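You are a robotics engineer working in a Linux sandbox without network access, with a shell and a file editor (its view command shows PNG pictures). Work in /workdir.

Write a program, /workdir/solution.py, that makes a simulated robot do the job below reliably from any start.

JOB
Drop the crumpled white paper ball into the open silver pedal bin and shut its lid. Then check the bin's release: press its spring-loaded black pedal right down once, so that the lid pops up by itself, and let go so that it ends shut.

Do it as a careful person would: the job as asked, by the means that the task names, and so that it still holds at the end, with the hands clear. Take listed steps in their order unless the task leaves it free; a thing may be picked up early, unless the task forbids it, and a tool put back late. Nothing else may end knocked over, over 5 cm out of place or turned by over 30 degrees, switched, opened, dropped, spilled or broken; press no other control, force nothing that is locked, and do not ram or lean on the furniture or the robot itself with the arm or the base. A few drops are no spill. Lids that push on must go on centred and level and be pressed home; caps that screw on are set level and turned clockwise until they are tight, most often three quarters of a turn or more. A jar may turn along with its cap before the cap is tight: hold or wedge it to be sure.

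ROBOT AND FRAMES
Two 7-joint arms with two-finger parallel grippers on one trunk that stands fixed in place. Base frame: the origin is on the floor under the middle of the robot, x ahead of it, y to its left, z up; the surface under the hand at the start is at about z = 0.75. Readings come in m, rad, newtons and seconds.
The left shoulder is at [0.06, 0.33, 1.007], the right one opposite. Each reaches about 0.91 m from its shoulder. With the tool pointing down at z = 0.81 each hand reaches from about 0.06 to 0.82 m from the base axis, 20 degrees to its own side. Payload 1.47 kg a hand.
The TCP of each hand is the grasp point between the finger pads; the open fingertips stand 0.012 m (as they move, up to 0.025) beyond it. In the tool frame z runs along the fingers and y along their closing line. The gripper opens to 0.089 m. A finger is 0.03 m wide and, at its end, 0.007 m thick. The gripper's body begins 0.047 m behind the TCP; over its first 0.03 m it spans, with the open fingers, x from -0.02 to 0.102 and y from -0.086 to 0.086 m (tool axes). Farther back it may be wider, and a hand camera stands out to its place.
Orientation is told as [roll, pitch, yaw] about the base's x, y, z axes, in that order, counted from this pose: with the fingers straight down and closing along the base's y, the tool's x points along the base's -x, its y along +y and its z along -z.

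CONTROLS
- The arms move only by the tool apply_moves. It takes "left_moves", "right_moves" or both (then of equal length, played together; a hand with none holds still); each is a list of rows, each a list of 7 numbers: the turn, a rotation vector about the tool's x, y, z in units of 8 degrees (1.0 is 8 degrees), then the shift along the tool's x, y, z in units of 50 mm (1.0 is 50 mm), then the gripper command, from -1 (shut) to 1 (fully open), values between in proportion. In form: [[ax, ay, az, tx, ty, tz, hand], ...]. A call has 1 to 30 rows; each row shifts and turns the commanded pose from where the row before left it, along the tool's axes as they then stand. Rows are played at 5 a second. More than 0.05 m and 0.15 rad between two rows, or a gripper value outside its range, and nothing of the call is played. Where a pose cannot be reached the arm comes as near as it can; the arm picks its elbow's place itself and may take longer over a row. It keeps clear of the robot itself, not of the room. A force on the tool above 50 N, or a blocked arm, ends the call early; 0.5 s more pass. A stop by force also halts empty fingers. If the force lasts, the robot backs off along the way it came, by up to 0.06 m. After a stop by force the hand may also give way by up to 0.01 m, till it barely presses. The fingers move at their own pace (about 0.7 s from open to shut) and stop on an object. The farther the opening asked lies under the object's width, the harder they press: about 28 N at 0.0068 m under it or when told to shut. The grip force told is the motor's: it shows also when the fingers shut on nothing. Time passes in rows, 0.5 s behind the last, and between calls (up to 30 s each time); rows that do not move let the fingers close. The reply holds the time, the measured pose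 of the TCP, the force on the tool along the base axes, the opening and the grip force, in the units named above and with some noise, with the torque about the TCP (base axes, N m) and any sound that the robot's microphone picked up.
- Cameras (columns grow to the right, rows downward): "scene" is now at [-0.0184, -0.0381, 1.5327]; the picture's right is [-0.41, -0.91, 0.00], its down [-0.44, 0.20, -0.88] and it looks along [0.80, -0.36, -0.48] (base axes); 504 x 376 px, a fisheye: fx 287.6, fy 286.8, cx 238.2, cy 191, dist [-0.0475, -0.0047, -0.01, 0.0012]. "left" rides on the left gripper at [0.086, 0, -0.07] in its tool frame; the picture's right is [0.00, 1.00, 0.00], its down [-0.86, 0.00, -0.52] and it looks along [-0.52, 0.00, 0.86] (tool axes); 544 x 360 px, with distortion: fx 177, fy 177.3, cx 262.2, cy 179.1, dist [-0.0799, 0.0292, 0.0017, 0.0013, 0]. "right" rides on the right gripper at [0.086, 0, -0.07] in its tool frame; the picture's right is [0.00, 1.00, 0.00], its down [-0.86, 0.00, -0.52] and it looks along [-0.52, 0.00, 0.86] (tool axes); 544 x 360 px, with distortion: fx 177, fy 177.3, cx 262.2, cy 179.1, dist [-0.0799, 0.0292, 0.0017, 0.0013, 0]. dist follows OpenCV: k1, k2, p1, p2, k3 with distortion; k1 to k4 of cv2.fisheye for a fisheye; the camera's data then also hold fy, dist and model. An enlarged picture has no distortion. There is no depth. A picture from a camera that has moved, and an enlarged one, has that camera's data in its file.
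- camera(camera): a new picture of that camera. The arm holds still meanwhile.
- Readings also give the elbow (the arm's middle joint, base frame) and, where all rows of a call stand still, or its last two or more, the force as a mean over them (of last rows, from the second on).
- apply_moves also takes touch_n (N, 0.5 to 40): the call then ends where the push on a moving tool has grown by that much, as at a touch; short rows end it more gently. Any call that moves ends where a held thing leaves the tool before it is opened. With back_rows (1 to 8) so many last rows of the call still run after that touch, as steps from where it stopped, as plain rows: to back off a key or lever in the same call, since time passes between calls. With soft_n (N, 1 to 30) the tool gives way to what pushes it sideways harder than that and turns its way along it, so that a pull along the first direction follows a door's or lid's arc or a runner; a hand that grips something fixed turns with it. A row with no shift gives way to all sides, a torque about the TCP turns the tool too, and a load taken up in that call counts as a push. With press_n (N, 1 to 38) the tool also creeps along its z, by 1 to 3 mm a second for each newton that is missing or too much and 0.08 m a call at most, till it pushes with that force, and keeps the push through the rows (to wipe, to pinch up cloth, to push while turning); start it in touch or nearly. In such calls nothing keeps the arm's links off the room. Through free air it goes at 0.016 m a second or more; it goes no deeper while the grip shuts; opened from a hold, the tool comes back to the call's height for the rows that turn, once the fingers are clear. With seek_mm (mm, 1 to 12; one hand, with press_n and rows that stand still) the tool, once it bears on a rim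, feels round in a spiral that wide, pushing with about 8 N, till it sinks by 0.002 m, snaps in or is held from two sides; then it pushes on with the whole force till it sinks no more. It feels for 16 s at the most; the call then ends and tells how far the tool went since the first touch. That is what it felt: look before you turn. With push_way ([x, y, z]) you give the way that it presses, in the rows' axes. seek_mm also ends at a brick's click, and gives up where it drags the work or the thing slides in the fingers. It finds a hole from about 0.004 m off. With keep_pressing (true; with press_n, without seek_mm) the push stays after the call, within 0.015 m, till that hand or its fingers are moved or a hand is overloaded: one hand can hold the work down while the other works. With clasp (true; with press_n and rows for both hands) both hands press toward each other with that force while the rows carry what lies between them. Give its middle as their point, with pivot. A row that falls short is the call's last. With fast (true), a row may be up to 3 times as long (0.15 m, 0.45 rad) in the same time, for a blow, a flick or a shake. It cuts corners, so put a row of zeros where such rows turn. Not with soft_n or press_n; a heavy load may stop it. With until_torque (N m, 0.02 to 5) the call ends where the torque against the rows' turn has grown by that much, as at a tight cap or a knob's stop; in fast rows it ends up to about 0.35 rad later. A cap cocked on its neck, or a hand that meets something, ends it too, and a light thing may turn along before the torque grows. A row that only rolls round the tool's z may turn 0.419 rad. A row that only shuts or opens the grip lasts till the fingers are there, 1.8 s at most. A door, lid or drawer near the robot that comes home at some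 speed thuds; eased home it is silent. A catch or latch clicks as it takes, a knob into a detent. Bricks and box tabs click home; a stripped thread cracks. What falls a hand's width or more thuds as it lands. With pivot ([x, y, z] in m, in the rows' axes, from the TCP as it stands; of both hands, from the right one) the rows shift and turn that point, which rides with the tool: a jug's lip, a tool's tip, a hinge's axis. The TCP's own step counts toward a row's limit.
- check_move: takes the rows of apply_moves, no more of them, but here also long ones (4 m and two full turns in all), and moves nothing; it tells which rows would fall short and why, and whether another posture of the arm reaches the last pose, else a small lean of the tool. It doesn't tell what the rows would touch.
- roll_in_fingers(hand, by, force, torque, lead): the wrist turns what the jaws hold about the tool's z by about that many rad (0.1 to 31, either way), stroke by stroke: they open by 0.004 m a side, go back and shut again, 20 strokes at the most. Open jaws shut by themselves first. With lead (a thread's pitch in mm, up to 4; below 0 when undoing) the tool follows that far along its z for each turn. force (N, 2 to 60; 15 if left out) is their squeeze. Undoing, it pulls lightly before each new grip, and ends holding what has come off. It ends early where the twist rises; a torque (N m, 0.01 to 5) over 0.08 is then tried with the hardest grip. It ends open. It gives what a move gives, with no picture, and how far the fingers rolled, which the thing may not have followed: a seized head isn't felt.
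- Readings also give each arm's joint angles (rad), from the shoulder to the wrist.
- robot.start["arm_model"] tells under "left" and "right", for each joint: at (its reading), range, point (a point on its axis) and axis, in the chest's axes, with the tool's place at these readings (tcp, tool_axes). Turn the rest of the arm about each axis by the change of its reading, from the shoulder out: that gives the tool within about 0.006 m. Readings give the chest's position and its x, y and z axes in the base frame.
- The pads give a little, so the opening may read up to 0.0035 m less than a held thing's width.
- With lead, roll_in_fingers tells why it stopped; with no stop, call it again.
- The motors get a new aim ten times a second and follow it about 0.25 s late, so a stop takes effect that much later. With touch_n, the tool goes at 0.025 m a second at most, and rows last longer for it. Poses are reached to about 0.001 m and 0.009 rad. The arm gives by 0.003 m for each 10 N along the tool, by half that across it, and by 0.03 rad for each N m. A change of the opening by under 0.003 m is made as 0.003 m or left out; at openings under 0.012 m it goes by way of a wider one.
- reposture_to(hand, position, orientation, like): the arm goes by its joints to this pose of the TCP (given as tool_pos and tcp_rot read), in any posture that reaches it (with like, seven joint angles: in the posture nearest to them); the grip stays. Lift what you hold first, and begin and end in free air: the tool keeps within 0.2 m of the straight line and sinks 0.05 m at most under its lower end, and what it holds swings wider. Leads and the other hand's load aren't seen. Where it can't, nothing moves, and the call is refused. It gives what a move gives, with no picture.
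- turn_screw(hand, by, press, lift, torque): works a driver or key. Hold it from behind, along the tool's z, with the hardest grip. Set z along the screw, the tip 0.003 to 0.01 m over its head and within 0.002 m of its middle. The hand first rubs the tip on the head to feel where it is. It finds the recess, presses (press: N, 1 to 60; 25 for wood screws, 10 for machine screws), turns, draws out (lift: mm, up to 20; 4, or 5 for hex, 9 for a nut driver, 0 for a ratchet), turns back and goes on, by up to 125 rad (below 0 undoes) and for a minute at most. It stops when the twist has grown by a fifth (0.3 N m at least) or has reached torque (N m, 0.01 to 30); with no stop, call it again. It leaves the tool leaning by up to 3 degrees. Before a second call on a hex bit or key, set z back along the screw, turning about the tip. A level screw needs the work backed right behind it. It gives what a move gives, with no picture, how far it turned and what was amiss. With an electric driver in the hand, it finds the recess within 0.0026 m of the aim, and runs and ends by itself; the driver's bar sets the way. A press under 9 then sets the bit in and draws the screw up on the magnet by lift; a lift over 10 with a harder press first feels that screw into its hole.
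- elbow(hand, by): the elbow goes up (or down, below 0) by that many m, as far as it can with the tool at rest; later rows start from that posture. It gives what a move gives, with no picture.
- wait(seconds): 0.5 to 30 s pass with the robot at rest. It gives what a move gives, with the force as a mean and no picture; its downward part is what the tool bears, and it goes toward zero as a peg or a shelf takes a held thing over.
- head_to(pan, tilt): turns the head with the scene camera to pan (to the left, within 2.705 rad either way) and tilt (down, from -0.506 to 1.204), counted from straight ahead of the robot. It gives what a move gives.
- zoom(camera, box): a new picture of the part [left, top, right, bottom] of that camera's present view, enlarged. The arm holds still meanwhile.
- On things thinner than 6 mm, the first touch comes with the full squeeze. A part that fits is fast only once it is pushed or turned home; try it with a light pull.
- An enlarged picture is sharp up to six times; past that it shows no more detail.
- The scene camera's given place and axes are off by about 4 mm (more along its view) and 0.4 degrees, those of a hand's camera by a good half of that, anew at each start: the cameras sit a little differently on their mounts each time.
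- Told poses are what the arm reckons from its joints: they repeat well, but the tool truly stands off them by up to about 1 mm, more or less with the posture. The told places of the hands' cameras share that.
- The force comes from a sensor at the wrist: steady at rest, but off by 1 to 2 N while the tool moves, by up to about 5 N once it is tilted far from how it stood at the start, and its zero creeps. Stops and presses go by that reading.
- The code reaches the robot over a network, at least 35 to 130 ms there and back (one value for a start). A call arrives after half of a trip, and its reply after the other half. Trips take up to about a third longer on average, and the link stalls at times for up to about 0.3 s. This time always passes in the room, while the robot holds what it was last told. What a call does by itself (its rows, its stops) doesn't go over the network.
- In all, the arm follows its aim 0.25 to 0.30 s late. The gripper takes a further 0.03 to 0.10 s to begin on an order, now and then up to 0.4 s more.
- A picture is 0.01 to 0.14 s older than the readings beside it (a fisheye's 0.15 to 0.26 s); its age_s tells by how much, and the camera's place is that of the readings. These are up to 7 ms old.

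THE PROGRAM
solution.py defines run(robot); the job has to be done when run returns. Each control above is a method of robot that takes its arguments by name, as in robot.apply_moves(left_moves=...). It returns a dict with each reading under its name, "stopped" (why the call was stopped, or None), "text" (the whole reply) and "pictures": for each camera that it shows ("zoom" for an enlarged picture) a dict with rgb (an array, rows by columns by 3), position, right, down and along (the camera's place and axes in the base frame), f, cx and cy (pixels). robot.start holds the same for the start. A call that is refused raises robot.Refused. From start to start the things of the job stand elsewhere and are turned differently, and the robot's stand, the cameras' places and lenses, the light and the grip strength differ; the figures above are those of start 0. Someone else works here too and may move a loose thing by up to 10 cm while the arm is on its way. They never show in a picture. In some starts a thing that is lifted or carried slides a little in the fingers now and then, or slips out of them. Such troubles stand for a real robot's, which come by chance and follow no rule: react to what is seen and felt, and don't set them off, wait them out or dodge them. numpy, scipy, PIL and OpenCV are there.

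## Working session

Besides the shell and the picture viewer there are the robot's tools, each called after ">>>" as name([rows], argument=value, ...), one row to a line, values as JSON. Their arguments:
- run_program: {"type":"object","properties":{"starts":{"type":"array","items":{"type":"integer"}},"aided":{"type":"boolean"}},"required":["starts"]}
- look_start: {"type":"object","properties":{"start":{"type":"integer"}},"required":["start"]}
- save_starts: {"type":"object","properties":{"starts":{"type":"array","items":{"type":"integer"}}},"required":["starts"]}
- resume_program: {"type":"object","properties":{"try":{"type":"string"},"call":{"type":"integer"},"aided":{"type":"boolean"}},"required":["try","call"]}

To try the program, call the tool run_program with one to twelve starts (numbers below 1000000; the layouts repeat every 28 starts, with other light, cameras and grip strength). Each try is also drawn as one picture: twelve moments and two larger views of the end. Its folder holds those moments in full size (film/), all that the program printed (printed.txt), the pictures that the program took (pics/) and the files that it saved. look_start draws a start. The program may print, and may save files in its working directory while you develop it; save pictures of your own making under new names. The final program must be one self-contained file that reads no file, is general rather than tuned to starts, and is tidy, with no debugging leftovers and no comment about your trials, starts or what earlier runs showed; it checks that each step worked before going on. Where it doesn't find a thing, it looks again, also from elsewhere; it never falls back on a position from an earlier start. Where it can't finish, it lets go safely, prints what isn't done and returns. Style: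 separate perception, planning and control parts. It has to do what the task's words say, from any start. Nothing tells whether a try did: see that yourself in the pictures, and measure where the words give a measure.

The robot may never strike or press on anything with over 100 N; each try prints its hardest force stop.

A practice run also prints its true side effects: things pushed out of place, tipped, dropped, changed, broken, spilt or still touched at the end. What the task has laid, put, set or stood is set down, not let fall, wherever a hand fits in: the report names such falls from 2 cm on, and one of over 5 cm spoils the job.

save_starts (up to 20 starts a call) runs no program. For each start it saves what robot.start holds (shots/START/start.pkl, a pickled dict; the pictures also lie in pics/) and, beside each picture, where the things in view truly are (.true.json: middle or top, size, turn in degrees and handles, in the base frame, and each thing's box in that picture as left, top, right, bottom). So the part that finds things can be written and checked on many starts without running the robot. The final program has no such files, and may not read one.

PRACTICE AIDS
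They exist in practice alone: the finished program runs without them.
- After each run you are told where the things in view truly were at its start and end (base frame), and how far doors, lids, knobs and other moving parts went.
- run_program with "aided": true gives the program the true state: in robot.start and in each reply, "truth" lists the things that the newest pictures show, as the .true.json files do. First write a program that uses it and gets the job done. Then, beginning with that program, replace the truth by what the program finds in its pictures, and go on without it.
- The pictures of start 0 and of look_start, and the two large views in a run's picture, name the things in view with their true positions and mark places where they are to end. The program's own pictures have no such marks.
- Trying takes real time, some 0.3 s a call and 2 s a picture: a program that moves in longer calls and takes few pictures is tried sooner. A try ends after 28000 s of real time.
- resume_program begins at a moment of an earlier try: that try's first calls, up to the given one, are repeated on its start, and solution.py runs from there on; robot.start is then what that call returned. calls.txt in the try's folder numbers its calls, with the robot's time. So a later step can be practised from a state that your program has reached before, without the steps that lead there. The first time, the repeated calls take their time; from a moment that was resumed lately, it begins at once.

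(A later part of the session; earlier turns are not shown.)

```bash
cd /workdir; cat > tab.py <<'E'
import pickle, json, numpy as np
for s in range(40):
    d=pickle.load(open(f'shots/{s}/start.pkl','rb'))
    T={}
    for c in ['scene','left','right']:
        for t in json.load(open(f'shots/{s}/pics/000_{c}.true.json'))['things']:
            T.setdefault(t['name'],t)
    print(s, 'L',d['left_tool_pos'],'R',d['right_tool_pos'],d['head pan, tilt'],d['chest position'])
    for n,t in T.items():
        print('    ',{k:v for k,v in t.items() if k not in('box','moves')})
E
python3 tab.py; python3 -c "
import cv2,scipy,numpy;print(cv2.__version__,scipy.__version__,numpy.__version__)
import matplotlib"; python3 -c "import torch"; python3 -c "import sklearn"; which gcc g++ cc
```

```text
0 L [0.3273, 0.3303, 1.2292] R [0.3267, -0.3299, 1.2294] [-0.428, 0.506] [0.0, -0.0001, 1.007]
     {'name': 'paper ball', 'centre': [0.323, -0.224, 0.763], 'size': [0.06, 0.052, 0.045], 'yaw': 39.0, 'tilt': 27, 'foot_top_z': [0.726, 0.799]}
     {'name': 'pedal bin lid', 'centre': [0.713, 0.005, 1.224], 'handles': [[0.711, 0.007, 1.36]], 'axis': [0.64, 0.77, 0.0], 'pivot': [0.696, 0.02, 1.099], 'now': 94.0, 'shut_open': [0.0, 94.0]}
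     {'name': 'pedal', 'centre': [0.485, 0.196, 0.789], 'handles': [[0.483, 0.198, 0.794]], 'axis': [-0.64, -0.77, 0.0], 'pivot': [0.673, 0.039, 0.786], 'now': -0.0, 'shut_open': [0.0, 6.0]}
1 L [0.3271, 0.3295, 1.2301] R [0.3273, -0.3301, 1.23] [-0.351, 0.684] [-0.0, -0.0, 1.0071]
     {'name': 'paper ball', 'centre': [0.311, -0.116, 0.763], 'size': [0.06, 0.052, 0.045], 'yaw': -11.0, 'tilt': 27, 'foot_top_z': [0.726, 0.799]}
     {'name': 'pedal bin lid', 'centre': [0.663, -0.145, 1.224], 'handles': [[0.661, -0.143, 1.36]], 'axis': [0.64, 0.77, 0.0], 'pivot': [0.646, -0.13, 1.099], 'now': 94.0, 'shut_open': [0.0, 94.0]}
     {'name': 'pedal', 'centre': [0.435, 0.046, 0.789], 'handles': [[0.433, 0.048, 0.794]], 'axis': [-0.64, -0.77, 0.0], 'pivot': [0.623, -0.111, 0.786], 'now': -0.0, 'shut_open': [0.0, 6.0]}
2 L [0.3271, 0.3309, 1.229] R [0.3271, -0.3303, 1.2295] [-0.065, 0.452] [0.0, -0.0, 1.007]
     {'name': 'paper ball', 'centre': [0.444, -0.303, 0.763], 'size': [0.06, 0.052, 0.045], 'yaw': 153.0, 'tilt': 27, 'foot_top_z': [0.726, 0.799]}
     {'name': 'pedal bin lid', 'centre': [0.713, -0.095, 1.224], 'handles': [[0.711, -0.093, 1.36]], 'axis': [0.64, 0.77, 0.0], 'pivot': [0.696, -0.08, 1.099], 'now': 94.0, 'shut_open': [0.0, 94.0]}
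     {'name': 'pedal', 'centre': [0.485, 0.096, 0.789], 'handles': [[0.483, 0.098, 0.794]], 'axis': [-0.64, -0.77, 0.0], 'pivot': [0.673, -0.061, 0.786], 'now': -0.0, 'shut_open': [0.0, 6.0]}
3 L [0.327, 0.3306, 1.2289] R [0.3272, -0.3303, 1.2293] [0.044, 0.712] [-0.0001, 0.0001, 1.0071]
     {'name': 'paper ball', 'centre': [0.284, -0.179, 0.763], 'size': [0.06, 0.052, 0.045], 'yaw': -105.0, 'tilt': 27, 'foot_top_z': [0.726, 0.799]}
     {'name': 'pedal bin lid', 'centre': [0.663, -0.145, 1.224], 'handles': [[0.661, -0.143, 1.36]], 'axis': [0.64, 0.77, 0.0], 'pivot': [0.646, -0.13, 1.099], 'now': 94.0, 'shut_open': [0.0, 94.0]}
     {'name': 'pedal', 'centre': [0.435, 0.046, 0.789], 'handles': [[0.433, 0.048, 0.794]], 'axis': [-0.64, -0.77, 0.0], 'pivot': [0.623, -0.111, 0.786], 'now': -0.0, 'shut_open': [0.0, 6.0]}
4 L [0.327, 0.3303, 1.2295] R [0.327, -0.33, 1.2295] [-0.36, 0.836] [0.0, -0.0, 1.0071]
     {'name': 'paper ball', 'centre': [0.522, -0.283, 0.763], 'size': [0.06, 0.052, 0.045], 'yaw': -102.0, 'tilt': 27, 'foot_top_z': [0.726, 0.799]}
     {'name': 'pedal bin lid', 'centre': [0.663, -0.145, 1.224], 'handles': [[0.661, -0.143, 1.36]], 'axis': [0.64, 0.77, 0.0], 'pivot': [0.646, -0.13, 1.099], 'now': 94.0, 'shut_open': [0.0, 94.0]}
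     {'name': 'pedal', 'centre': [0.435, 0.046, 0.789], 'handles': [[0.433, 0.048, 0.794]], 'axis': [-0.64, -0.77, 0.0], 'pivot': [0.623, -0.111, 0.786], 'now': -0.0, 'shut_open': [0.0, 6.0]}
5 L [0.3272, 0.3308, 1.229] R [0.3274, -0.3302, 1.2295] [-0.098, 0.841] [-0.0, -0.0001, 1.007]
     {'name': 'paper ball', 'centre': [0.672, -0.172, 0.763], 'size': [0.06, 0.052, 0.045], 'yaw': 64.0, 'tilt': 27, 'foot_top_z': [0.726, 0.799]}
     {'name': 'pedal bin lid', 'centre': [0.713, 0.005, 1.224], 'handles': [[0.711, 0.007, 1.36]], 'axis': [0.64, 0.77, 0.0], 'pivot': [0.696, 0.02, 1.099], 'now': 94.0, 'shut_open': [0.0, 94.0]}
     {'name': 'pedal', 'centre': [0.485, 0.196, 0.789], 'handles': [[0.483, 0.198, 0.794]], 'axis': [-0.64, -0.77, 0.0], 'pivot': [0.673, 0.039, 0.786], 'now': -0.0, 'shut_open': [0.0, 6.0]}
6 L [0.3273, 0.3301, 1.2295] R [0.327, -0.3293, 1.2295] [0.295, 0.372] [-0.0, 0.0001, 1.007]
     {'name': 'paper ball', 'centre': [0.687, -0.157, 0.763], 'size': [0.06, 0.052, 0.045], 'yaw': -13.0, 'tilt': 27, 'foot_top_z': [0.726, 0.799]}
     {'name': 'pedal bin lid', 'centre': [0.763, 0.055, 1.224], 'handles': [[0.761, 0.057, 1.36]], 'axis': [0.64, 0.77, 0.0], 'pivot': [0.746, 0.07, 1.099], 'now': 94.0, 'shut_open': [0.0, 94.0]}
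     {'name': 'pedal', 'centre': [0.535, 0.246, 0.789], 'handles': [[0.533, 0.248, 0.794]], 'axis': [-0.64, -0.77, 0.0], 'pivot': [0.723, 0.089, 0.786], 'now': -0.0, 'shut_open': [0.0, 6.0]}
7 L [0.3271, 0.3304, 1.2292] R [0.327, -0.3299, 1.2294] [0.066, 0.785] [0.0, 0.0001, 1.0071]
     {'name': 'paper ball', 'centre': [0.356, -0.222, 0.763], 'size': [0.06, 0.052, 0.045], 'yaw': 20.0, 'tilt': 27, 'foot_top_z': [0.726, 0.799]}
     {'name': 'pedal bin lid', 'centre': [0.713, -0.195, 1.224], 'handles': [[0.711, -0.193, 1.36]], 'axis': [0.64, 0.77, 0.0], 'pivot': [0.696, -0.18, 1.099], 'now': 94.0, 'shut_open': [0.0, 94.0]}
     {'name': 'pedal', 'centre': [0.485, -0.004, 0.789], 'handles': [[0.483, -0.002, 0.794]], 'axis': [-0.64, -0.77, 0.0], 'pivot': [0.673, -0.161, 0.786], 'now': -0.0, 'shut_open': [0.0, 6.0]}
8 L [0.3273, 0.3303, 1.2292] R [0.3271, -0.3301, 1.2294] [0.094, 0.831] [-0.0001, -0.0001, 1.0069]
     {'name': 'paper ball', 'centre': [0.711, -0.281, 0.763], 'size': [0.06, 0.052, 0.045], 'yaw': -7.0, 'tilt': 27, 'foot_top_z': [0.726, 0.799]}
     {'name': 'pedal bin lid', 'centre': [0.763, -0.145, 1.224], 'handles': [[0.761, -0.143, 1.36]], 'axis': [0.64, 0.77, 0.0], 'pivot': [0.746, -0.13, 1.099], 'now': 94.0, 'shut_open': [0.0, 94.0]}
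     {'name': 'pedal', 'centre': [0.535, 0.046, 0.789], 'handles': [[0.533, 0.048, 0.794]], 'axis': [-0.64, -0.77, 0.0], 'pivot': [0.723, -0.111, 0.786], 'now': -0.0, 'shut_open': [0.0, 6.0]}
9 L [0.3271, 0.3305, 1.2298] R [0.3273, -0.3301, 1.2293] [0.065, 0.862] [-0.0001, 0.0001, 1.0069]
     {'name': 'paper ball', 'centre': [0.484, -0.387, 0.763], 'size': [0.06, 0.052, 0.045], 'yaw': 0.0, 'tilt': 27, 'foot_top_z': [0.726, 0.799]}
     {'name': 'pedal bin lid', 'centre': [0.613, -0.145, 1.224], 'handles': [[0.611, -0.143, 1.36]], 'axis': [0.64, 0.77, 0.0], 'pivot': [0.596, -0.13, 1.099], 'now': 94.0, 'shut_open': [0.0, 94.0]}
     {'name': 'pedal', 'centre': [0.385, 0.046, 0.789], 'handles': [[0.383, 0.048, 0.794]], 'axis': [-0.64, -0.77, 0.0], 'pivot': [0.573, -0.111, 0.786], 'now': -0.0, 'shut_open': [0.0, 6.0]}
10 L [0.3275, 0.3306, 1.2295] R [0.3268, -0.3299, 1.229] [0.178, 0.689] [0.0002, 0.0, 1.0068]
     {'name': 'paper ball', 'centre': [0.593, -0.232, 0.763], 'size': [0.06, 0.052, 0.045], 'yaw': -7.0, 'tilt': 27, 'foot_top_z': [0.726, 0.799]}
     {'name': 'pedal bin lid', 'centre': [0.713, 0.005, 1.224], 'handles': [[0.711, 0.007, 1.36]], 'axis': [0.64, 0.77, 0.0], 'pivot': [0.696, 0.02, 1.099], 'now': 94.0, 'shut_open': [0.0, 94.0]}
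     {'name': 'pedal', 'centre': [0.485, 0.196, 0.789], 'handles': [[0.483, 0.198, 0.794]], 'axis': [-0.64, -0.77, 0.0], 'pivot': [0.673, 0.039, 0.786], 'now': -0.0, 'shut_open': [0.0, 6.0]}
11 L [0.3267, 0.3302, 1.2297] R [0.3267, -0.33, 1.2291] [-0.229, 0.864] [0.0, -0.0001, 1.007]
     {'name': 'paper ball', 'centre': [0.426, -0.195, 0.763], 'size': [0.06, 0.052, 0.045], 'yaw': 39.0, 'tilt': 27, 'foot_top_z': [0.726, 0.799]}
     {'name': 'pedal bin lid', 'centre': [0.713, 0.005, 1.224], 'handles': [[0.711, 0.007, 1.36]], 'axis': [0.64, 0.77, 0.0], 'pivot': [0.696, 0.02, 1.099], 'now': 94.0, 'shut_open': [0.0, 94.0]}
     {'name': 'pedal', 'centre': [0.485, 0.196, 0.789], 'handles': [[0.483, 0.198, 0.794]], 'axis': [-0.64, -0.77, 0.0], 'pivot': [0.673, 0.039, 0.786], 'now': -0.0, 'shut_open': [0.0, 6.0]}
12 L [0.3272, 0.3302, 1.2296] R [0.3271, -0.33, 1.23] [0.01, 0.475] [0.0002, -0.0, 1.0071]
     {'name': 'paper ball', 'centre': [0.647, -0.146, 0.763], 'size': [0.06, 0.052, 0.045], 'yaw': -54.0, 'tilt': 27, 'foot_top_z': [0.726, 0.799]}
     {'name': 'pedal bin lid', 'centre': [0.713, 0.005, 1.224], 'handles': [[0.711, 0.007, 1.36]], 'axis': [0.64, 0.77, 0.0], 'pivot': [0.696, 0.02, 1.099], 'now': 94.0, 'shut_open': [0.0, 94.0]}
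     {'name': 'pedal', 'centre': [0.485, 0.196, 0.789], 'handles': [[0.483, 0.198, 0.794]], 'axis': [-0.64, -0.77, 0.0], 'pivot': [0.673, 0.039, 0.786], 'now': -0.0, 'shut_open': [0.0, 6.0]}
13 L [0.3271, 0.3303, 1.23] R [0.327, -0.3298, 1.2287] [-0.466, 0.424] [0.0001, -0.0001, 1.007]
     {'name': 'paper ball', 'centre': [0.383, -0.102, 0.763], 'size': [0.06, 0.052, 0.045], 'yaw': -93.0, 'tilt': 27, 'foot_top_z': [0.726, 0.799]}
     {'name': 'pedal bin lid', 'centre': [0.713, -0.095, 1.224], 'handles': [[0.711, -0.093, 1.36]], 'axis': [0.64, 0.77, 0.0], 'pivot': [0.696, -0.08, 1.099], 'now': 94.0, 'shut_open': [0.0, 94.0]}
     {'name': 'pedal', 'centre': [0.485, 0.096, 0.789], 'handles': [[0.483, 0.098, 0.794]], 'axis': [-0.64, -0.77, 0.0], 'pivot': [0.673, -0.061, 0.786], 'now': -0.0, 'shut_open': [0.0, 6.0]}
14 L [0.3266, 0.3301, 1.2296] R [0.3272, -0.3301, 1.2294] [-0.717, 0.634] [0.0001, 0.0, 1.007]
     {'name': 'paper ball', 'centre': [0.389, -0.258, 0.763], 'size': [0.06, 0.052, 0.045], 'yaw': 33.0, 'tilt': 27, 'foot_top_z': [0.726, 0.799]}
     {'name': 'pedal bin lid', 'centre': [0.763, -0.245, 1.224], 'handles': [[0.761, -0.243, 1.36]], 'axis': [0.64, 0.77, 0.0], 'pivot': [0.746, -0.23, 1.099], 'now': 94.0, 'shut_open': [0.0, 94.0]}
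     {'name': 'pedal', 'centre': [0.535, -0.054, 0.789], 'handles': [[0.533, -0.052, 0.794]], 'axis': [-0.64, -0.77, 0.0], 'pivot': [0.723, -0.211, 0.786], 'now': -0.0, 'shut_open': [0.0, 6.0]}
15 L [0.3271, 0.3304, 1.2295] R [0.3267, -0.3306, 1.2301] [-0.248, 0.883] [-0.0001, -0.0001, 1.0068]
     {'name': 'paper ball', 'centre': [0.66, -0.122, 0.763], 'size': [0.06, 0.052, 0.045], 'yaw': -78.0, 'tilt': 27, 'foot_top_z': [0.726, 0.799]}
     {'name': 'pedal bin lid', 'centre': [0.713, 0.005, 1.224], 'handles': [[0.711, 0.007, 1.36]], 'axis': [0.64, 0.77, 0.0], 'pivot': [0.696, 0.02, 1.099], 'now': 94.0, 'shut_open': [0.0, 94.0]}
     {'name': 'pedal', 'centre': [0.485, 0.196, 0.789], 'handles': [[0.483, 0.198, 0.794]], 'axis': [-0.64, -0.77, 0.0], 'pivot': [0.673, 0.039, 0.786], 'now': -0.0, 'shut_open': [0.0, 6.0]}
16 L [0.3273, 0.3305, 1.2296] R [0.3264, -0.3304, 1.2294] [0.045, 0.59] [0.0002, -0.0001, 1.0069]
     {'name': 'paper ball', 'centre': [0.282, -0.224, 0.763], 'size': [0.06, 0.052, 0.045], 'yaw': 35.0, 'tilt': 27, 'foot_top_z': [0.726, 0.799]}
     {'name': 'pedal bin lid', 'centre': [0.663, -0.095, 1.224], 'handles': [[0.661, -0.093, 1.36]], 'axis': [0.64, 0.77, 0.0], 'pivot': [0.646, -0.08, 1.099], 'now': 94.0, 'shut_open': [0.0, 94.0]}
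     {'name': 'pedal', 'centre': [0.435, 0.096, 0.789], 'handles': [[0.433, 0.098, 0.794]], 'axis': [-0.64, -0.77, 0.0], 'pivot': [0.623, -0.061, 0.786], 'now': -0.0, 'shut_open': [0.0, 6.0]}
17 L [0.3271, 0.3301, 1.2297] R [0.3269, -0.3303, 1.2295] [0.063, 0.602] [0.0001, -0.0, 1.0071]
     {'name': 'paper ball', 'centre': [0.536, -0.055, 0.763], 'size': [0.06, 0.052, 0.045], 'yaw': 142.0, 'tilt': 27, 'foot_top_z': [0.726, 0.799]}
     {'name': 'pedal bin lid', 'centre': [0.713, 0.105, 1.224], 'handles': [[0.711, 0.107, 1.36]], 'axis': [0.64, 0.77, 0.0], 'pivot': [0.696, 0.12, 1.099], 'now': 94.0, 'shut_open': [0.0, 94.0]}
     {'name': 'pedal', 'centre': [0.485, 0.296, 0.789], 'handles': [[0.483, 0.298, 0.794]], 'axis': [-0.64, -0.77, 0.0], 'pivot': [0.673, 0.139, 0.786], 'now': -0.0, 'shut_open': [0.0, 6.0]}
18 L [0.3271, 0.3303, 1.2294] R [0.3268, -0.3299, 1.2294] [-0.353, 0.768] [-0.0, -0.0001, 1.0072]
     {'name': 'paper ball', 'centre': [0.493, -0.479, 0.763], 'size': [0.06, 0.052, 0.045], 'yaw': -117.0, 'tilt': 27, 'foot_top_z': [0.726, 0.799]}
     {'name': 'pedal bin lid', 'centre': [0.613, -0.195, 1.224], 'handles': [[0.611, -0.193, 1.36]], 'axis': [0.64, 0.77, 0.0], 'pivot': [0.596, -0.18, 1.099], 'now': 94.0, 'shut_open': [0.0, 94.0]}
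     {'name': 'pedal', 'centre': [0.385, -0.004, 0.789], 'handles': [[0.383, -0.002, 0.794]], 'axis': [-0.64, -0.77, 0.0], 'pivot': [0.573, -0.161, 0.786], 'now': -0.0, 'shut_open': [0.0, 6.0]}
19 L [0.3271, 0.3298, 1.2296] R [0.3269, -0.3309, 1.2295] [-0.019, 0.84] [-0.0001, 0.0, 1.0069]
     {'name': 'paper ball', 'centre': [0.294, -0.049, 0.763], 'size': [0.06, 0.052, 0.045], 'yaw': -115.0, 'tilt': 27, 'foot_top_z': [0.726, 0.799]}
     {'name': 'pedal bin lid', 'centre': [0.663, -0.045, 1.224], 'handles': [[0.661, -0.043, 1.36]], 'axis': [0.64, 0.77, 0.0], 'pivot': [0.646, -0.03, 1.099], 'now': 94.0, 'shut_open': [0.0, 94.0]}
     {'name': 'pedal', 'centre': [0.435, 0.146, 0.789], 'handles': [[0.433, 0.148, 0.794]], 'axis': [-0.64, -0.77, 0.0], 'pivot': [0.623, -0.011, 0.786], 'now': -0.0, 'shut_open': [0.0, 6.0]}
20 L [0.3272, 0.3299, 1.2293] R [0.3271, -0.3298, 1.2293] [-0.037, 0.393] [0.0001, -0.0001, 1.0069]
     {'name': 'paper ball', 'centre': [0.611, -0.223, 0.763], 'size': [0.06, 0.052, 0.045], 'yaw': -99.0, 'tilt': 27, 'foot_top_z': [0.726, 0.799]}
     {'name': 'pedal bin lid', 'centre': [0.763, -0.045, 1.224], 'handles': [[0.761, -0.043, 1.36]], 'axis': [0.64, 0.77, 0.0], 'pivot': [0.746, -0.03, 1.099], 'now': 94.0, 'shut_open': [0.0, 94.0]}
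     {'name': 'pedal', 'centre': [0.535, 0.146, 0.789], 'handles': [[0.533, 0.148, 0.794]], 'axis': [-0.64, -0.77, 0.0], 'pivot': [0.723, -0.011, 0.786], 'now': -0.0, 'shut_open': [0.0, 6.0]}
21 L [0.3265, 0.3308, 1.2292] R [0.3264, -0.3297, 1.2287] [0.119, 0.506] [0.0002, 0.0002, 1.007]
     {'name': 'paper ball', 'centre': [0.62, -0.172, 0.763], 'size': [0.06, 0.052, 0.045], 'yaw': -104.0, 'tilt': 27, 'foot_top_z': [0.726, 0.799]}
     {'name': 'pedal bin lid', 'centre': [0.663, 0.055, 1.224], 'handles': [[0.661, 0.057, 1.36]], 'axis': [0.64, 0.77, 0.0], 'pivot': [0.646, 0.07, 1.099], 'now': 94.0, 'shut_open': [0.0, 94.0]}
     {'name': 'pedal', 'centre': [0.435, 0.246, 0.789], 'handles': [[0.433, 0.248, 0.794]], 'axis': [-0.64, -0.77, 0.0], 'pivot': [0.623, 0.089, 0.786], 'now': -0.0, 'shut_open': [0.0, 6.0]}
22 L [0.3269, 0.3309, 1.2295] R [0.327, -0.3298, 1.2294] [0.14, 0.492] [-0.0001, 0.0001, 1.007]
     {'name': 'paper ball', 'centre': [0.598, -0.156, 0.763], 'size': [0.06, 0.052, 0.045], 'yaw': 127.0, 'tilt': 27, 'foot_top_z': [0.726, 0.799]}
     {'name': 'pedal bin lid', 'centre': [0.663, 0.055, 1.224], 'handles': [[0.661, 0.057, 1.36]], 'axis': [0.64, 0.77, 0.0], 'pivot': [0.646, 0.07, 1.099], 'now': 94.0, 'shut_open': [0.0, 94.0]}
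     {'name': 'pedal', 'centre': [0.435, 0.246, 0.789], 'handles': [[0.433, 0.248, 0.794]], 'axis': [-0.64, -0.77, 0.0], 'pivot': [0.623, 0.089, 0.786], 'now': -0.0, 'shut_open': [0.0, 6.0]}
23 L [0.3273, 0.3307, 1.2297] R [0.327, -0.3301, 1.2294] [0.002, 0.407] [0.0001, -0.0002, 1.007]
     {'name': 'paper ball', 'centre': [0.389, -0.277, 0.763], 'size': [0.06, 0.052, 0.045], 'yaw': 26.0, 'tilt': 27, 'foot_top_z': [0.726, 0.799]}
     {'name': 'pedal bin lid', 'centre': [0.663, -0.045, 1.224], 'handles': [[0.661, -0.043, 1.36]], 'axis': [0.64, 0.77, 0.0], 'pivot': [0.646, -0.03, 1.099], 'now': 94.0, 'shut_open': [0.0, 94.0]}
     {'name': 'pedal', 'centre': [0.435, 0.146, 0.789], 'handles': [[0.433, 0.148, 0.794]], 'axis': [-0.64, -0.77, 0.0], 'pivot': [0.623, -0.011, 0.786], 'now': -0.0, 'shut_open': [0.0, 6.0]}
24 L [0.3265, 0.3304, 1.2288] R [0.3273, -0.3298, 1.2294] [0.086, 0.534] [-0.0001, 0.0, 1.0071]
     {'name': 'paper ball', 'centre': [0.517, -0.151, 0.763], 'size': [0.06, 0.052, 0.045], 'yaw': 99.0, 'tilt': 27, 'foot_top_z': [0.726, 0.799]}
     {'name': 'pedal bin lid', 'centre': [0.713, 0.005, 1.224], 'handles': [[0.711, 0.007, 1.36]], 'axis': [0.64, 0.77, 0.0], 'pivot': [0.696, 0.02, 1.099], 'now': 94.0, 'shut_open': [0.0, 94.0]}
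     {'name': 'pedal', 'centre': [0.485, 0.196, 0.789], 'handles': [[0.483, 0.198, 0.794]], 'axis': [-0.64, -0.77, 0.0], 'pivot': [0.673, 0.039, 0.786], 'now': -0.0, 'shut_open': [0.0, 6.0]}
25 L [0.3271, 0.3304, 1.2293] R [0.327, -0.3302, 1.2293] [-0.01, 0.464] [0.0001, 0.0001, 1.007]
     {'name': 'paper ball', 'centre': [0.463, -0.182, 0.763], 'size': [0.06, 0.052, 0.045], 'yaw': 62.0, 'tilt': 27, 'foot_top_z': [0.726, 0.799]}
     {'name': 'pedal bin lid', 'centre': [0.713, 0.005, 1.224], 'handles': [[0.711, 0.007, 1.36]], 'axis': [0.64, 0.77, 0.0], 'pivot': [0.696, 0.02, 1.099], 'now': 94.0, 'shut_open': [0.0, 94.0]}
     {'name': 'pedal', 'centre': [0.485, 0.196, 0.789], 'handles': [[0.483, 0.198, 0.794]], 'axis': [-0.64, -0.77, 0.0], 'pivot': [0.673, 0.039, 0.786], 'now': -0.0, 'shut_open': [0.0, 6.0]}
26 L [0.3266, 0.3303, 1.2291] R [0.3269, -0.3299, 1.2293] [0.473, 0.7] [-0.0002, 0.0001, 1.0069]
     {'name': 'paper ball', 'centre': [0.552, -0.082, 0.763], 'size': [0.06, 0.052, 0.045], 'yaw': -37.0, 'tilt': 27, 'foot_top_z': [0.726, 0.799]}
     {'name': 'pedal bin lid', 'centre': [0.763, 0.055, 1.224], 'handles': [[0.761, 0.057, 1.36]], 'axis': [0.64, 0.77, 0.0], 'pivot': [0.746, 0.07, 1.099], 'now': 94.0, 'shut_open': [0.0, 94.0]}
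     {'name': 'pedal', 'centre': [0.535, 0.246, 0.789], 'handles': [[0.533, 0.248, 0.794]], 'axis': [-0.64, -0.77, 0.0], 'pivot': [0.723, 0.089, 0.786], 'now': -0.0, 'shut_open': [0.0, 6.0]}
27 L [0.3273, 0.3305, 1.2296] R [0.3272, -0.3298, 1.2294] [-0.112, 0.63] [-0.0, -0.0001, 1.007]
     {'name': 'paper ball', 'centre': [0.431, -0.36, 0.763], 'size': [0.06, 0.052, 0.045], 'yaw': -65.0, 'tilt': 27, 'foot_top_z': [0.726, 0.799]}
     {'name': 'pedal bin lid', 'centre': [0.663, -0.145, 1.224], 'handles': [[0.661, -0.143, 1.36]], 'axis': [0.64, 0.77, 0.0], 'pivot': [0.646, -0.13, 1.099], 'now': 94.0, 'shut_open': [0.0, 94.0]}
     {'name': 'pedal', 'centre': [0.435, 0.046, 0.789], 'handles': [[0.433, 0.048, 0.794]], 'axis': [-0.64, -0.77, 0.0], 'pivot': [0.623, -0.111, 0.786], 'now': -0.0, 'shut_open': [0.0, 6.0]}
28 L [0.327, 0.3305, 1.2297] R [0.3275, -0.3299, 1.2303] [-0.099, 0.824] [0.0001, -0.0001, 1.007]
     {'name': 'paper ball', 'centre': [0.323, -0.224, 0.763], 'size': [0.06, 0.052, 0.045], 'yaw': 39.0, 'tilt': 27, 'foot_top_z': [0.726, 0.799]}
     {'name': 'pedal bin lid', 'centre': [0.713, 0.005, 1.224], 'handles': [[0.711, 0.007, 1.36]], 'axis': [0.64, 0.77, 0.0], 'pivot': [0.696, 0.02, 1.099], 'now': 94.0, 'shut_open': [0.0, 94.0]}
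     {'name': 'pedal', 'centre': [0.485, 0.196, 0.789], 'handles': [[0.483, 0.198, 0.794]], 'axis': [-0.64, -0.77, 0.0], 'pivot': [0.673, 0.039, 0.786], 'now': -0.0, 'shut_open': [0.0, 6.0]}
29 L [0.3272, 0.3304, 1.2296] R [0.3272, -0.3304, 1.2291] [-0.372, 0.791] [0.0, 0.0001, 1.007]
     {'name': 'paper ball', 'centre': [0.311, -0.116, 0.763], 'size': [0.06, 0.052, 0.045], 'yaw': -11.0, 'tilt': 27, 'foot_top_z': [0.726, 0.799]}
     {'name': 'pedal bin lid', 'centre': [0.663, -0.145, 1.224], 'handles': [[0.661, -0.143, 1.36]], 'axis': [0.64, 0.77, 0.0], 'pivot': [0.646, -0.13, 1.099], 'now': 94.0, 'shut_open': [0.0, 94.0]}
     {'name': 'pedal', 'centre': [0.435, 0.046, 0.789], 'handles': [[0.433, 0.048, 0.794]], 'axis': [-0.64, -0.77, 0.0], 'pivot': [0.623, -0.111, 0.786], 'now': -0.0, 'shut_open': [0.0, 6.0]}
30 L [0.3276, 0.3295, 1.2299] R [0.3272, -0.3301, 1.2304] [-0.548, 0.684] [-0.0001, 0.0, 1.0071]
     {'name': 'paper ball', 'centre': [0.444, -0.303, 0.763], 'size': [0.06, 0.052, 0.045], 'yaw': 153.0, 'tilt': 27, 'foot_top_z': [0.726, 0.799]}
     {'name': 'pedal bin lid', 'centre': [0.713, -0.095, 1.224], 'handles': [[0.711, -0.093, 1.36]], 'axis': [0.64, 0.77, 0.0], 'pivot': [0.696, -0.08, 1.099], 'now': 94.0, 'shut_open': [0.0, 94.0]}
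     {'name': 'pedal', 'centre': [0.485, 0.096, 0.789], 'handles': [[0.483, 0.098, 0.794]], 'axis': [-0.64, -0.77, 0.0], 'pivot': [0.673, -0.061, 0.786], 'now': -0.0, 'shut_open': [0.0, 6.0]}
31 L [0.3271, 0.3302, 1.2293] R [0.3275, -0.3302, 1.2293] [-0.414, 0.723] [0.0, 0.0001, 1.007]
     {'name': 'paper ball', 'centre': [0.284, -0.179, 0.763], 'size': [0.06, 0.052, 0.045], 'yaw': -105.0, 'tilt': 27, 'foot_top_z': [0.726, 0.799]}
     {'name': 'pedal bin lid', 'centre': [0.663, -0.145, 1.224], 'handles': [[0.661, -0.143, 1.36]], 'axis': [0.64, 0.77, 0.0], 'pivot': [0.646, -0.13, 1.099], 'now': 94.0, 'shut_open': [0.0, 94.0]}
     {'name': 'pedal', 'centre': [0.435, 0.046, 0.789], 'handles': [[0.433, 0.048, 0.794]], 'axis': [-0.64, -0.77, 0.0], 'pivot': [0.623, -0.111, 0.786], 'now': -0.0, 'shut_open': [0.0, 6.0]}
32 L [0.3272, 0.3299, 1.2294] R [0.3268, -0.3298, 1.2293] [-0.25, 0.735] [0.0, -0.0001, 1.0069]
     {'name': 'paper ball', 'centre': [0.522, -0.283, 0.763], 'size': [0.06, 0.052, 0.045], 'yaw': -102.0, 'tilt': 27, 'foot_top_z': [0.726, 0.799]}
     {'name': 'pedal bin lid', 'centre': [0.663, -0.145, 1.224], 'handles': [[0.661, -0.143, 1.36]], 'axis': [0.64, 0.77, 0.0], 'pivot': [0.646, -0.13, 1.099], 'now': 94.0, 'shut_open': [0.0, 94.0]}
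     {'name': 'pedal', 'centre': [0.435, 0.046, 0.789], 'handles': [[0.433, 0.048, 0.794]], 'axis': [-0.64, -0.77, 0.0], 'pivot': [0.623, -0.111, 0.786], 'now': -0.0, 'shut_open': [0.0, 6.0]}
33 L [0.3274, 0.3307, 1.2293] R [0.327, -0.3298, 1.2294] [0.185, 0.731] [0.0, 0.0001, 1.0069]
     {'name': 'paper ball', 'centre': [0.672, -0.172, 0.763], 'size': [0.06, 0.052, 0.045], 'yaw': 64.0, 'tilt': 27, 'foot_top_z': [0.726, 0.799]}
     {'name': 'pedal bin lid', 'centre': [0.713, 0.005, 1.224], 'handles': [[0.711, 0.007, 1.36]], 'axis': [0.64, 0.77, 0.0], 'pivot': [0.696, 0.02, 1.099], 'now': 94.0, 'shut_open': [0.0, 94.0]}
     {'name': 'pedal', 'centre': [0.485, 0.196, 0.789], 'handles': [[0.483, 0.198, 0.794]], 'axis': [-0.64, -0.77, 0.0], 'pivot': [0.673, 0.039, 0.786], 'now': -0.0, 'shut_open': [0.0, 6.0]}
34 L [0.3264, 0.33, 1.2289] R [0.3271, -0.3299, 1.2294] [0.236, 0.518] [0.0001, 0.0001, 1.0071]
     {'name': 'paper ball', 'centre': [0.687, -0.157, 0.763], 'size': [0.06, 0.052, 0.045], 'yaw': -13.0, 'tilt': 27, 'foot_top_z': [0.726, 0.799]}
     {'name': 'pedal bin lid', 'centre': [0.763, 0.055, 1.224], 'handles': [[0.761, 0.057, 1.36]], 'axis': [0.64, 0.77, 0.0], 'pivot': [0.746, 0.07, 1.099], 'now': 94.0, 'shut_open': [0.0, 94.0]}
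     {'name': 'pedal', 'centre': [0.535, 0.246, 0.789], 'handles': [[0.533, 0.248, 0.794]], 'axis': [-0.64, -0.77, 0.0], 'pivot': [0.723, 0.089, 0.786], 'now': -0.0, 'shut_open': [0.0, 6.0]}
35 L [0.327, 0.3301, 1.2295] R [0.3272, -0.3299, 1.2293] [-0.492, 0.511] [0.0, 0.0, 1.007]
     {'name': 'paper ball', 'centre': [0.356, -0.222, 0.763], 'size': [0.06, 0.052, 0.045], 'yaw': 20.0, 'tilt': 27, 'foot_top_z': [0.726, 0.799]}
     {'name': 'pedal bin lid', 'centre': [0.713, -0.195, 1.224], 'handles': [[0.711, -0.193, 1.36]], 'axis': [0.64, 0.77, 0.0], 'pivot': [0.696, -0.18, 1.099], 'now': 94.0, 'shut_open': [0.0, 94.0]}
     {'name': 'pedal', 'centre': [0.485, -0.004, 0.789], 'handles': [[0.483, -0.002, 0.794]], 'axis': [-0.64, -0.77, 0.0], 'pivot': [0.673, -0.161, 0.786], 'now': -0.0, 'shut_open': [0.0, 6.0]}
36 L [0.3273, 0.3303, 1.2294] R [0.3268, -0.3303, 1.2289] [-0.426, 0.616] [-0.0, -0.0001, 1.0069]
     {'name': 'paper ball', 'centre': [0.711, -0.281, 0.763], 'size': [0.06, 0.052, 0.045], 'yaw': -7.0, 'tilt': 27, 'foot_top_z': [0.726, 0.799]}
     {'name': 'pedal bin lid', 'centre': [0.763, -0.145, 1.224], 'handles': [[0.761, -0.143, 1.36]], 'axis': [0.64, 0.77, 0.0], 'pivot': [0.746, -0.13, 1.099], 'now': 94.0, 'shut_open': [0.0, 94.0]}
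     {'name': 'pedal', 'centre': [0.535, 0.046, 0.789], 'handles': [[0.533, 0.048, 0.794]], 'axis': [-0.64, -0.77, 0.0], 'pivot': [0.723, -0.111, 0.786], 'now': -0.0, 'shut_open': [0.0, 6.0]}
37 L [0.3266, 0.3298, 1.2301] R [0.3269, -0.3299, 1.2296] [-0.126, 0.609] [0.0, 0.0002, 1.0071]
     {'name': 'paper ball', 'centre': [0.484, -0.387, 0.763], 'size': [0.06, 0.052, 0.045], 'yaw': 0.0, 'tilt': 27, 'foot_top_z': [0.726, 0.799]}
     {'name': 'pedal bin lid', 'centre': [0.613, -0.145, 1.224], 'handles': [[0.611, -0.143, 1.36]], 'axis': [0.64, 0.77, 0.0], 'pivot': [0.596, -0.13, 1.099], 'now': 94.0, 'shut_open': [0.0, 94.0]}
     {'name': 'pedal', 'centre': [0.385, 0.046, 0.789], 'handles': [[0.383, 0.048, 0.794]], 'axis': [-0.64, -0.77, 0.0], 'pivot': [0.573, -0.111, 0.786], 'now': -0.0, 'shut_open': [0.0, 6.0]}
38 L [0.3272, 0.3303, 1.2294] R [0.3267, -0.33, 1.2294] [0.141, 0.382] [-0.0001, -0.0001, 1.0071]
     {'name': 'paper ball', 'centre': [0.593, -0.232, 0.763], 'size': [0.06, 0.052, 0.045], 'yaw': -7.0, 'tilt': 27, 'foot_top_z': [0.726, 0.799]}
     {'name': 'pedal bin lid', 'centre': [0.713, 0.005, 1.224], 'handles': [[0.711, 0.007, 1.36]], 'axis': [0.64, 0.77, 0.0], 'pivot': [0.696, 0.02, 1.099], 'now': 94.0, 'shut_open': [0.0, 94.0]}
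     {'name': 'pedal', 'centre': [0.485, 0.196, 0.789], 'handles': [[0.483, 0.198, 0.794]], 'axis': [-0.64, -0.77, 0.0], 'pivot': [0.673, 0.039, 0.786], 'now': -0.0, 'shut_open': [0.0, 6.0]}
39 L [0.327, 0.3302, 1.2298] R [0.3273, -0.3296, 1.2297] [0.328, 0.82] [0.0001, 0.0002, 1.0069]
     {'name': 'paper ball', 'centre': [0.426, -0.195, 0.763], 'size': [0.06, 0.052, 0.045], 'yaw': 39.0, 'tilt': 27, 'foot_top_z': [0.726, 0.799]}
     {'name': 'pedal bin lid', 'centre': [0.713, 0.005, 1.224], 'handles': [[0.711, 0.007, 1.36]], 'axis': [0.64, 0.77, 0.0], 'pivot': [0.696, 0.02, 1.099], 'now': 94.0, 'shut_open': [0.0, 94.0]}
     {'name': 'pedal', 'centre': [0.485, 0.196, 0.789], 'handles': [[0.483, 0.198, 0.794]], 'axis': [-0.64, -0.77, 0.0], 'pivot': [0.673, 0.039, 0.786], 'now': -0.0, 'shut_open': [0.0, 6.0]}
4.12.0 1.16.1 2.3.5Traceback (most recent call last):
  File "<string>", line 3, in <module>
    import matplotlib
ModuleNotFoundError: No module named 'matplotlib'
Traceback (most recent call last):
  File "<string>", line 1, in <module>
    import torch
ModuleNotFoundError: No module named 'torch'
Traceback (most recent call last):
  File "<string>", line 1, in <module>
    import sklearn
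ModuleNotFoundError: No module named 'sklearn'
which: no gcc in (/usr/local/sbin:/usr/local/bin:/usr/sbin:/usr/bin:/sbin:/bin)
which: no g++ in (/usr/local/sbin:/usr/local/bin:/usr/sbin:/usr/bin:/sbin:/bin)
which: no cc in (/usr/local/sbin:/usr/local/bin:/usr/sbin:/usr/bin:/sbin:/bin)
```

```bash
cd /workdir; mkdir -p v; cat > mont.py <<'E'
import pickle, numpy as np, cv2
for g in range(7):
    rows=[]
    for s in range(g*4,g*4+4):
        d=pickle.load(open(f'shots/{s}/start.pkl','rb'))
        ims=[]
        for c in ['scene','right','left']:
            im=d['pictures'][c]['rgb']
            k=np.zeros((380,560,3),np.uint8); h,w=im.shape[:2]
            im=cv2.resize(im,None,fx=min(380/h,560/w,1),fy=min(380/h,560/w,1)); h,w=im.shape[:2]
            k[:h,:w]=im
            cv2.putText(k,f'{s} {c} {w}x{h}',(5,15),0,0.5,(255,0,0),1)
            ims.append(k)
        rows.append(np.hstack(ims))
    cv2.imwrite(f'v/m{g}.png',np.vstack(rows)[:,:,::-1])
E
python3 mont.py
```

```text
(no output)
```

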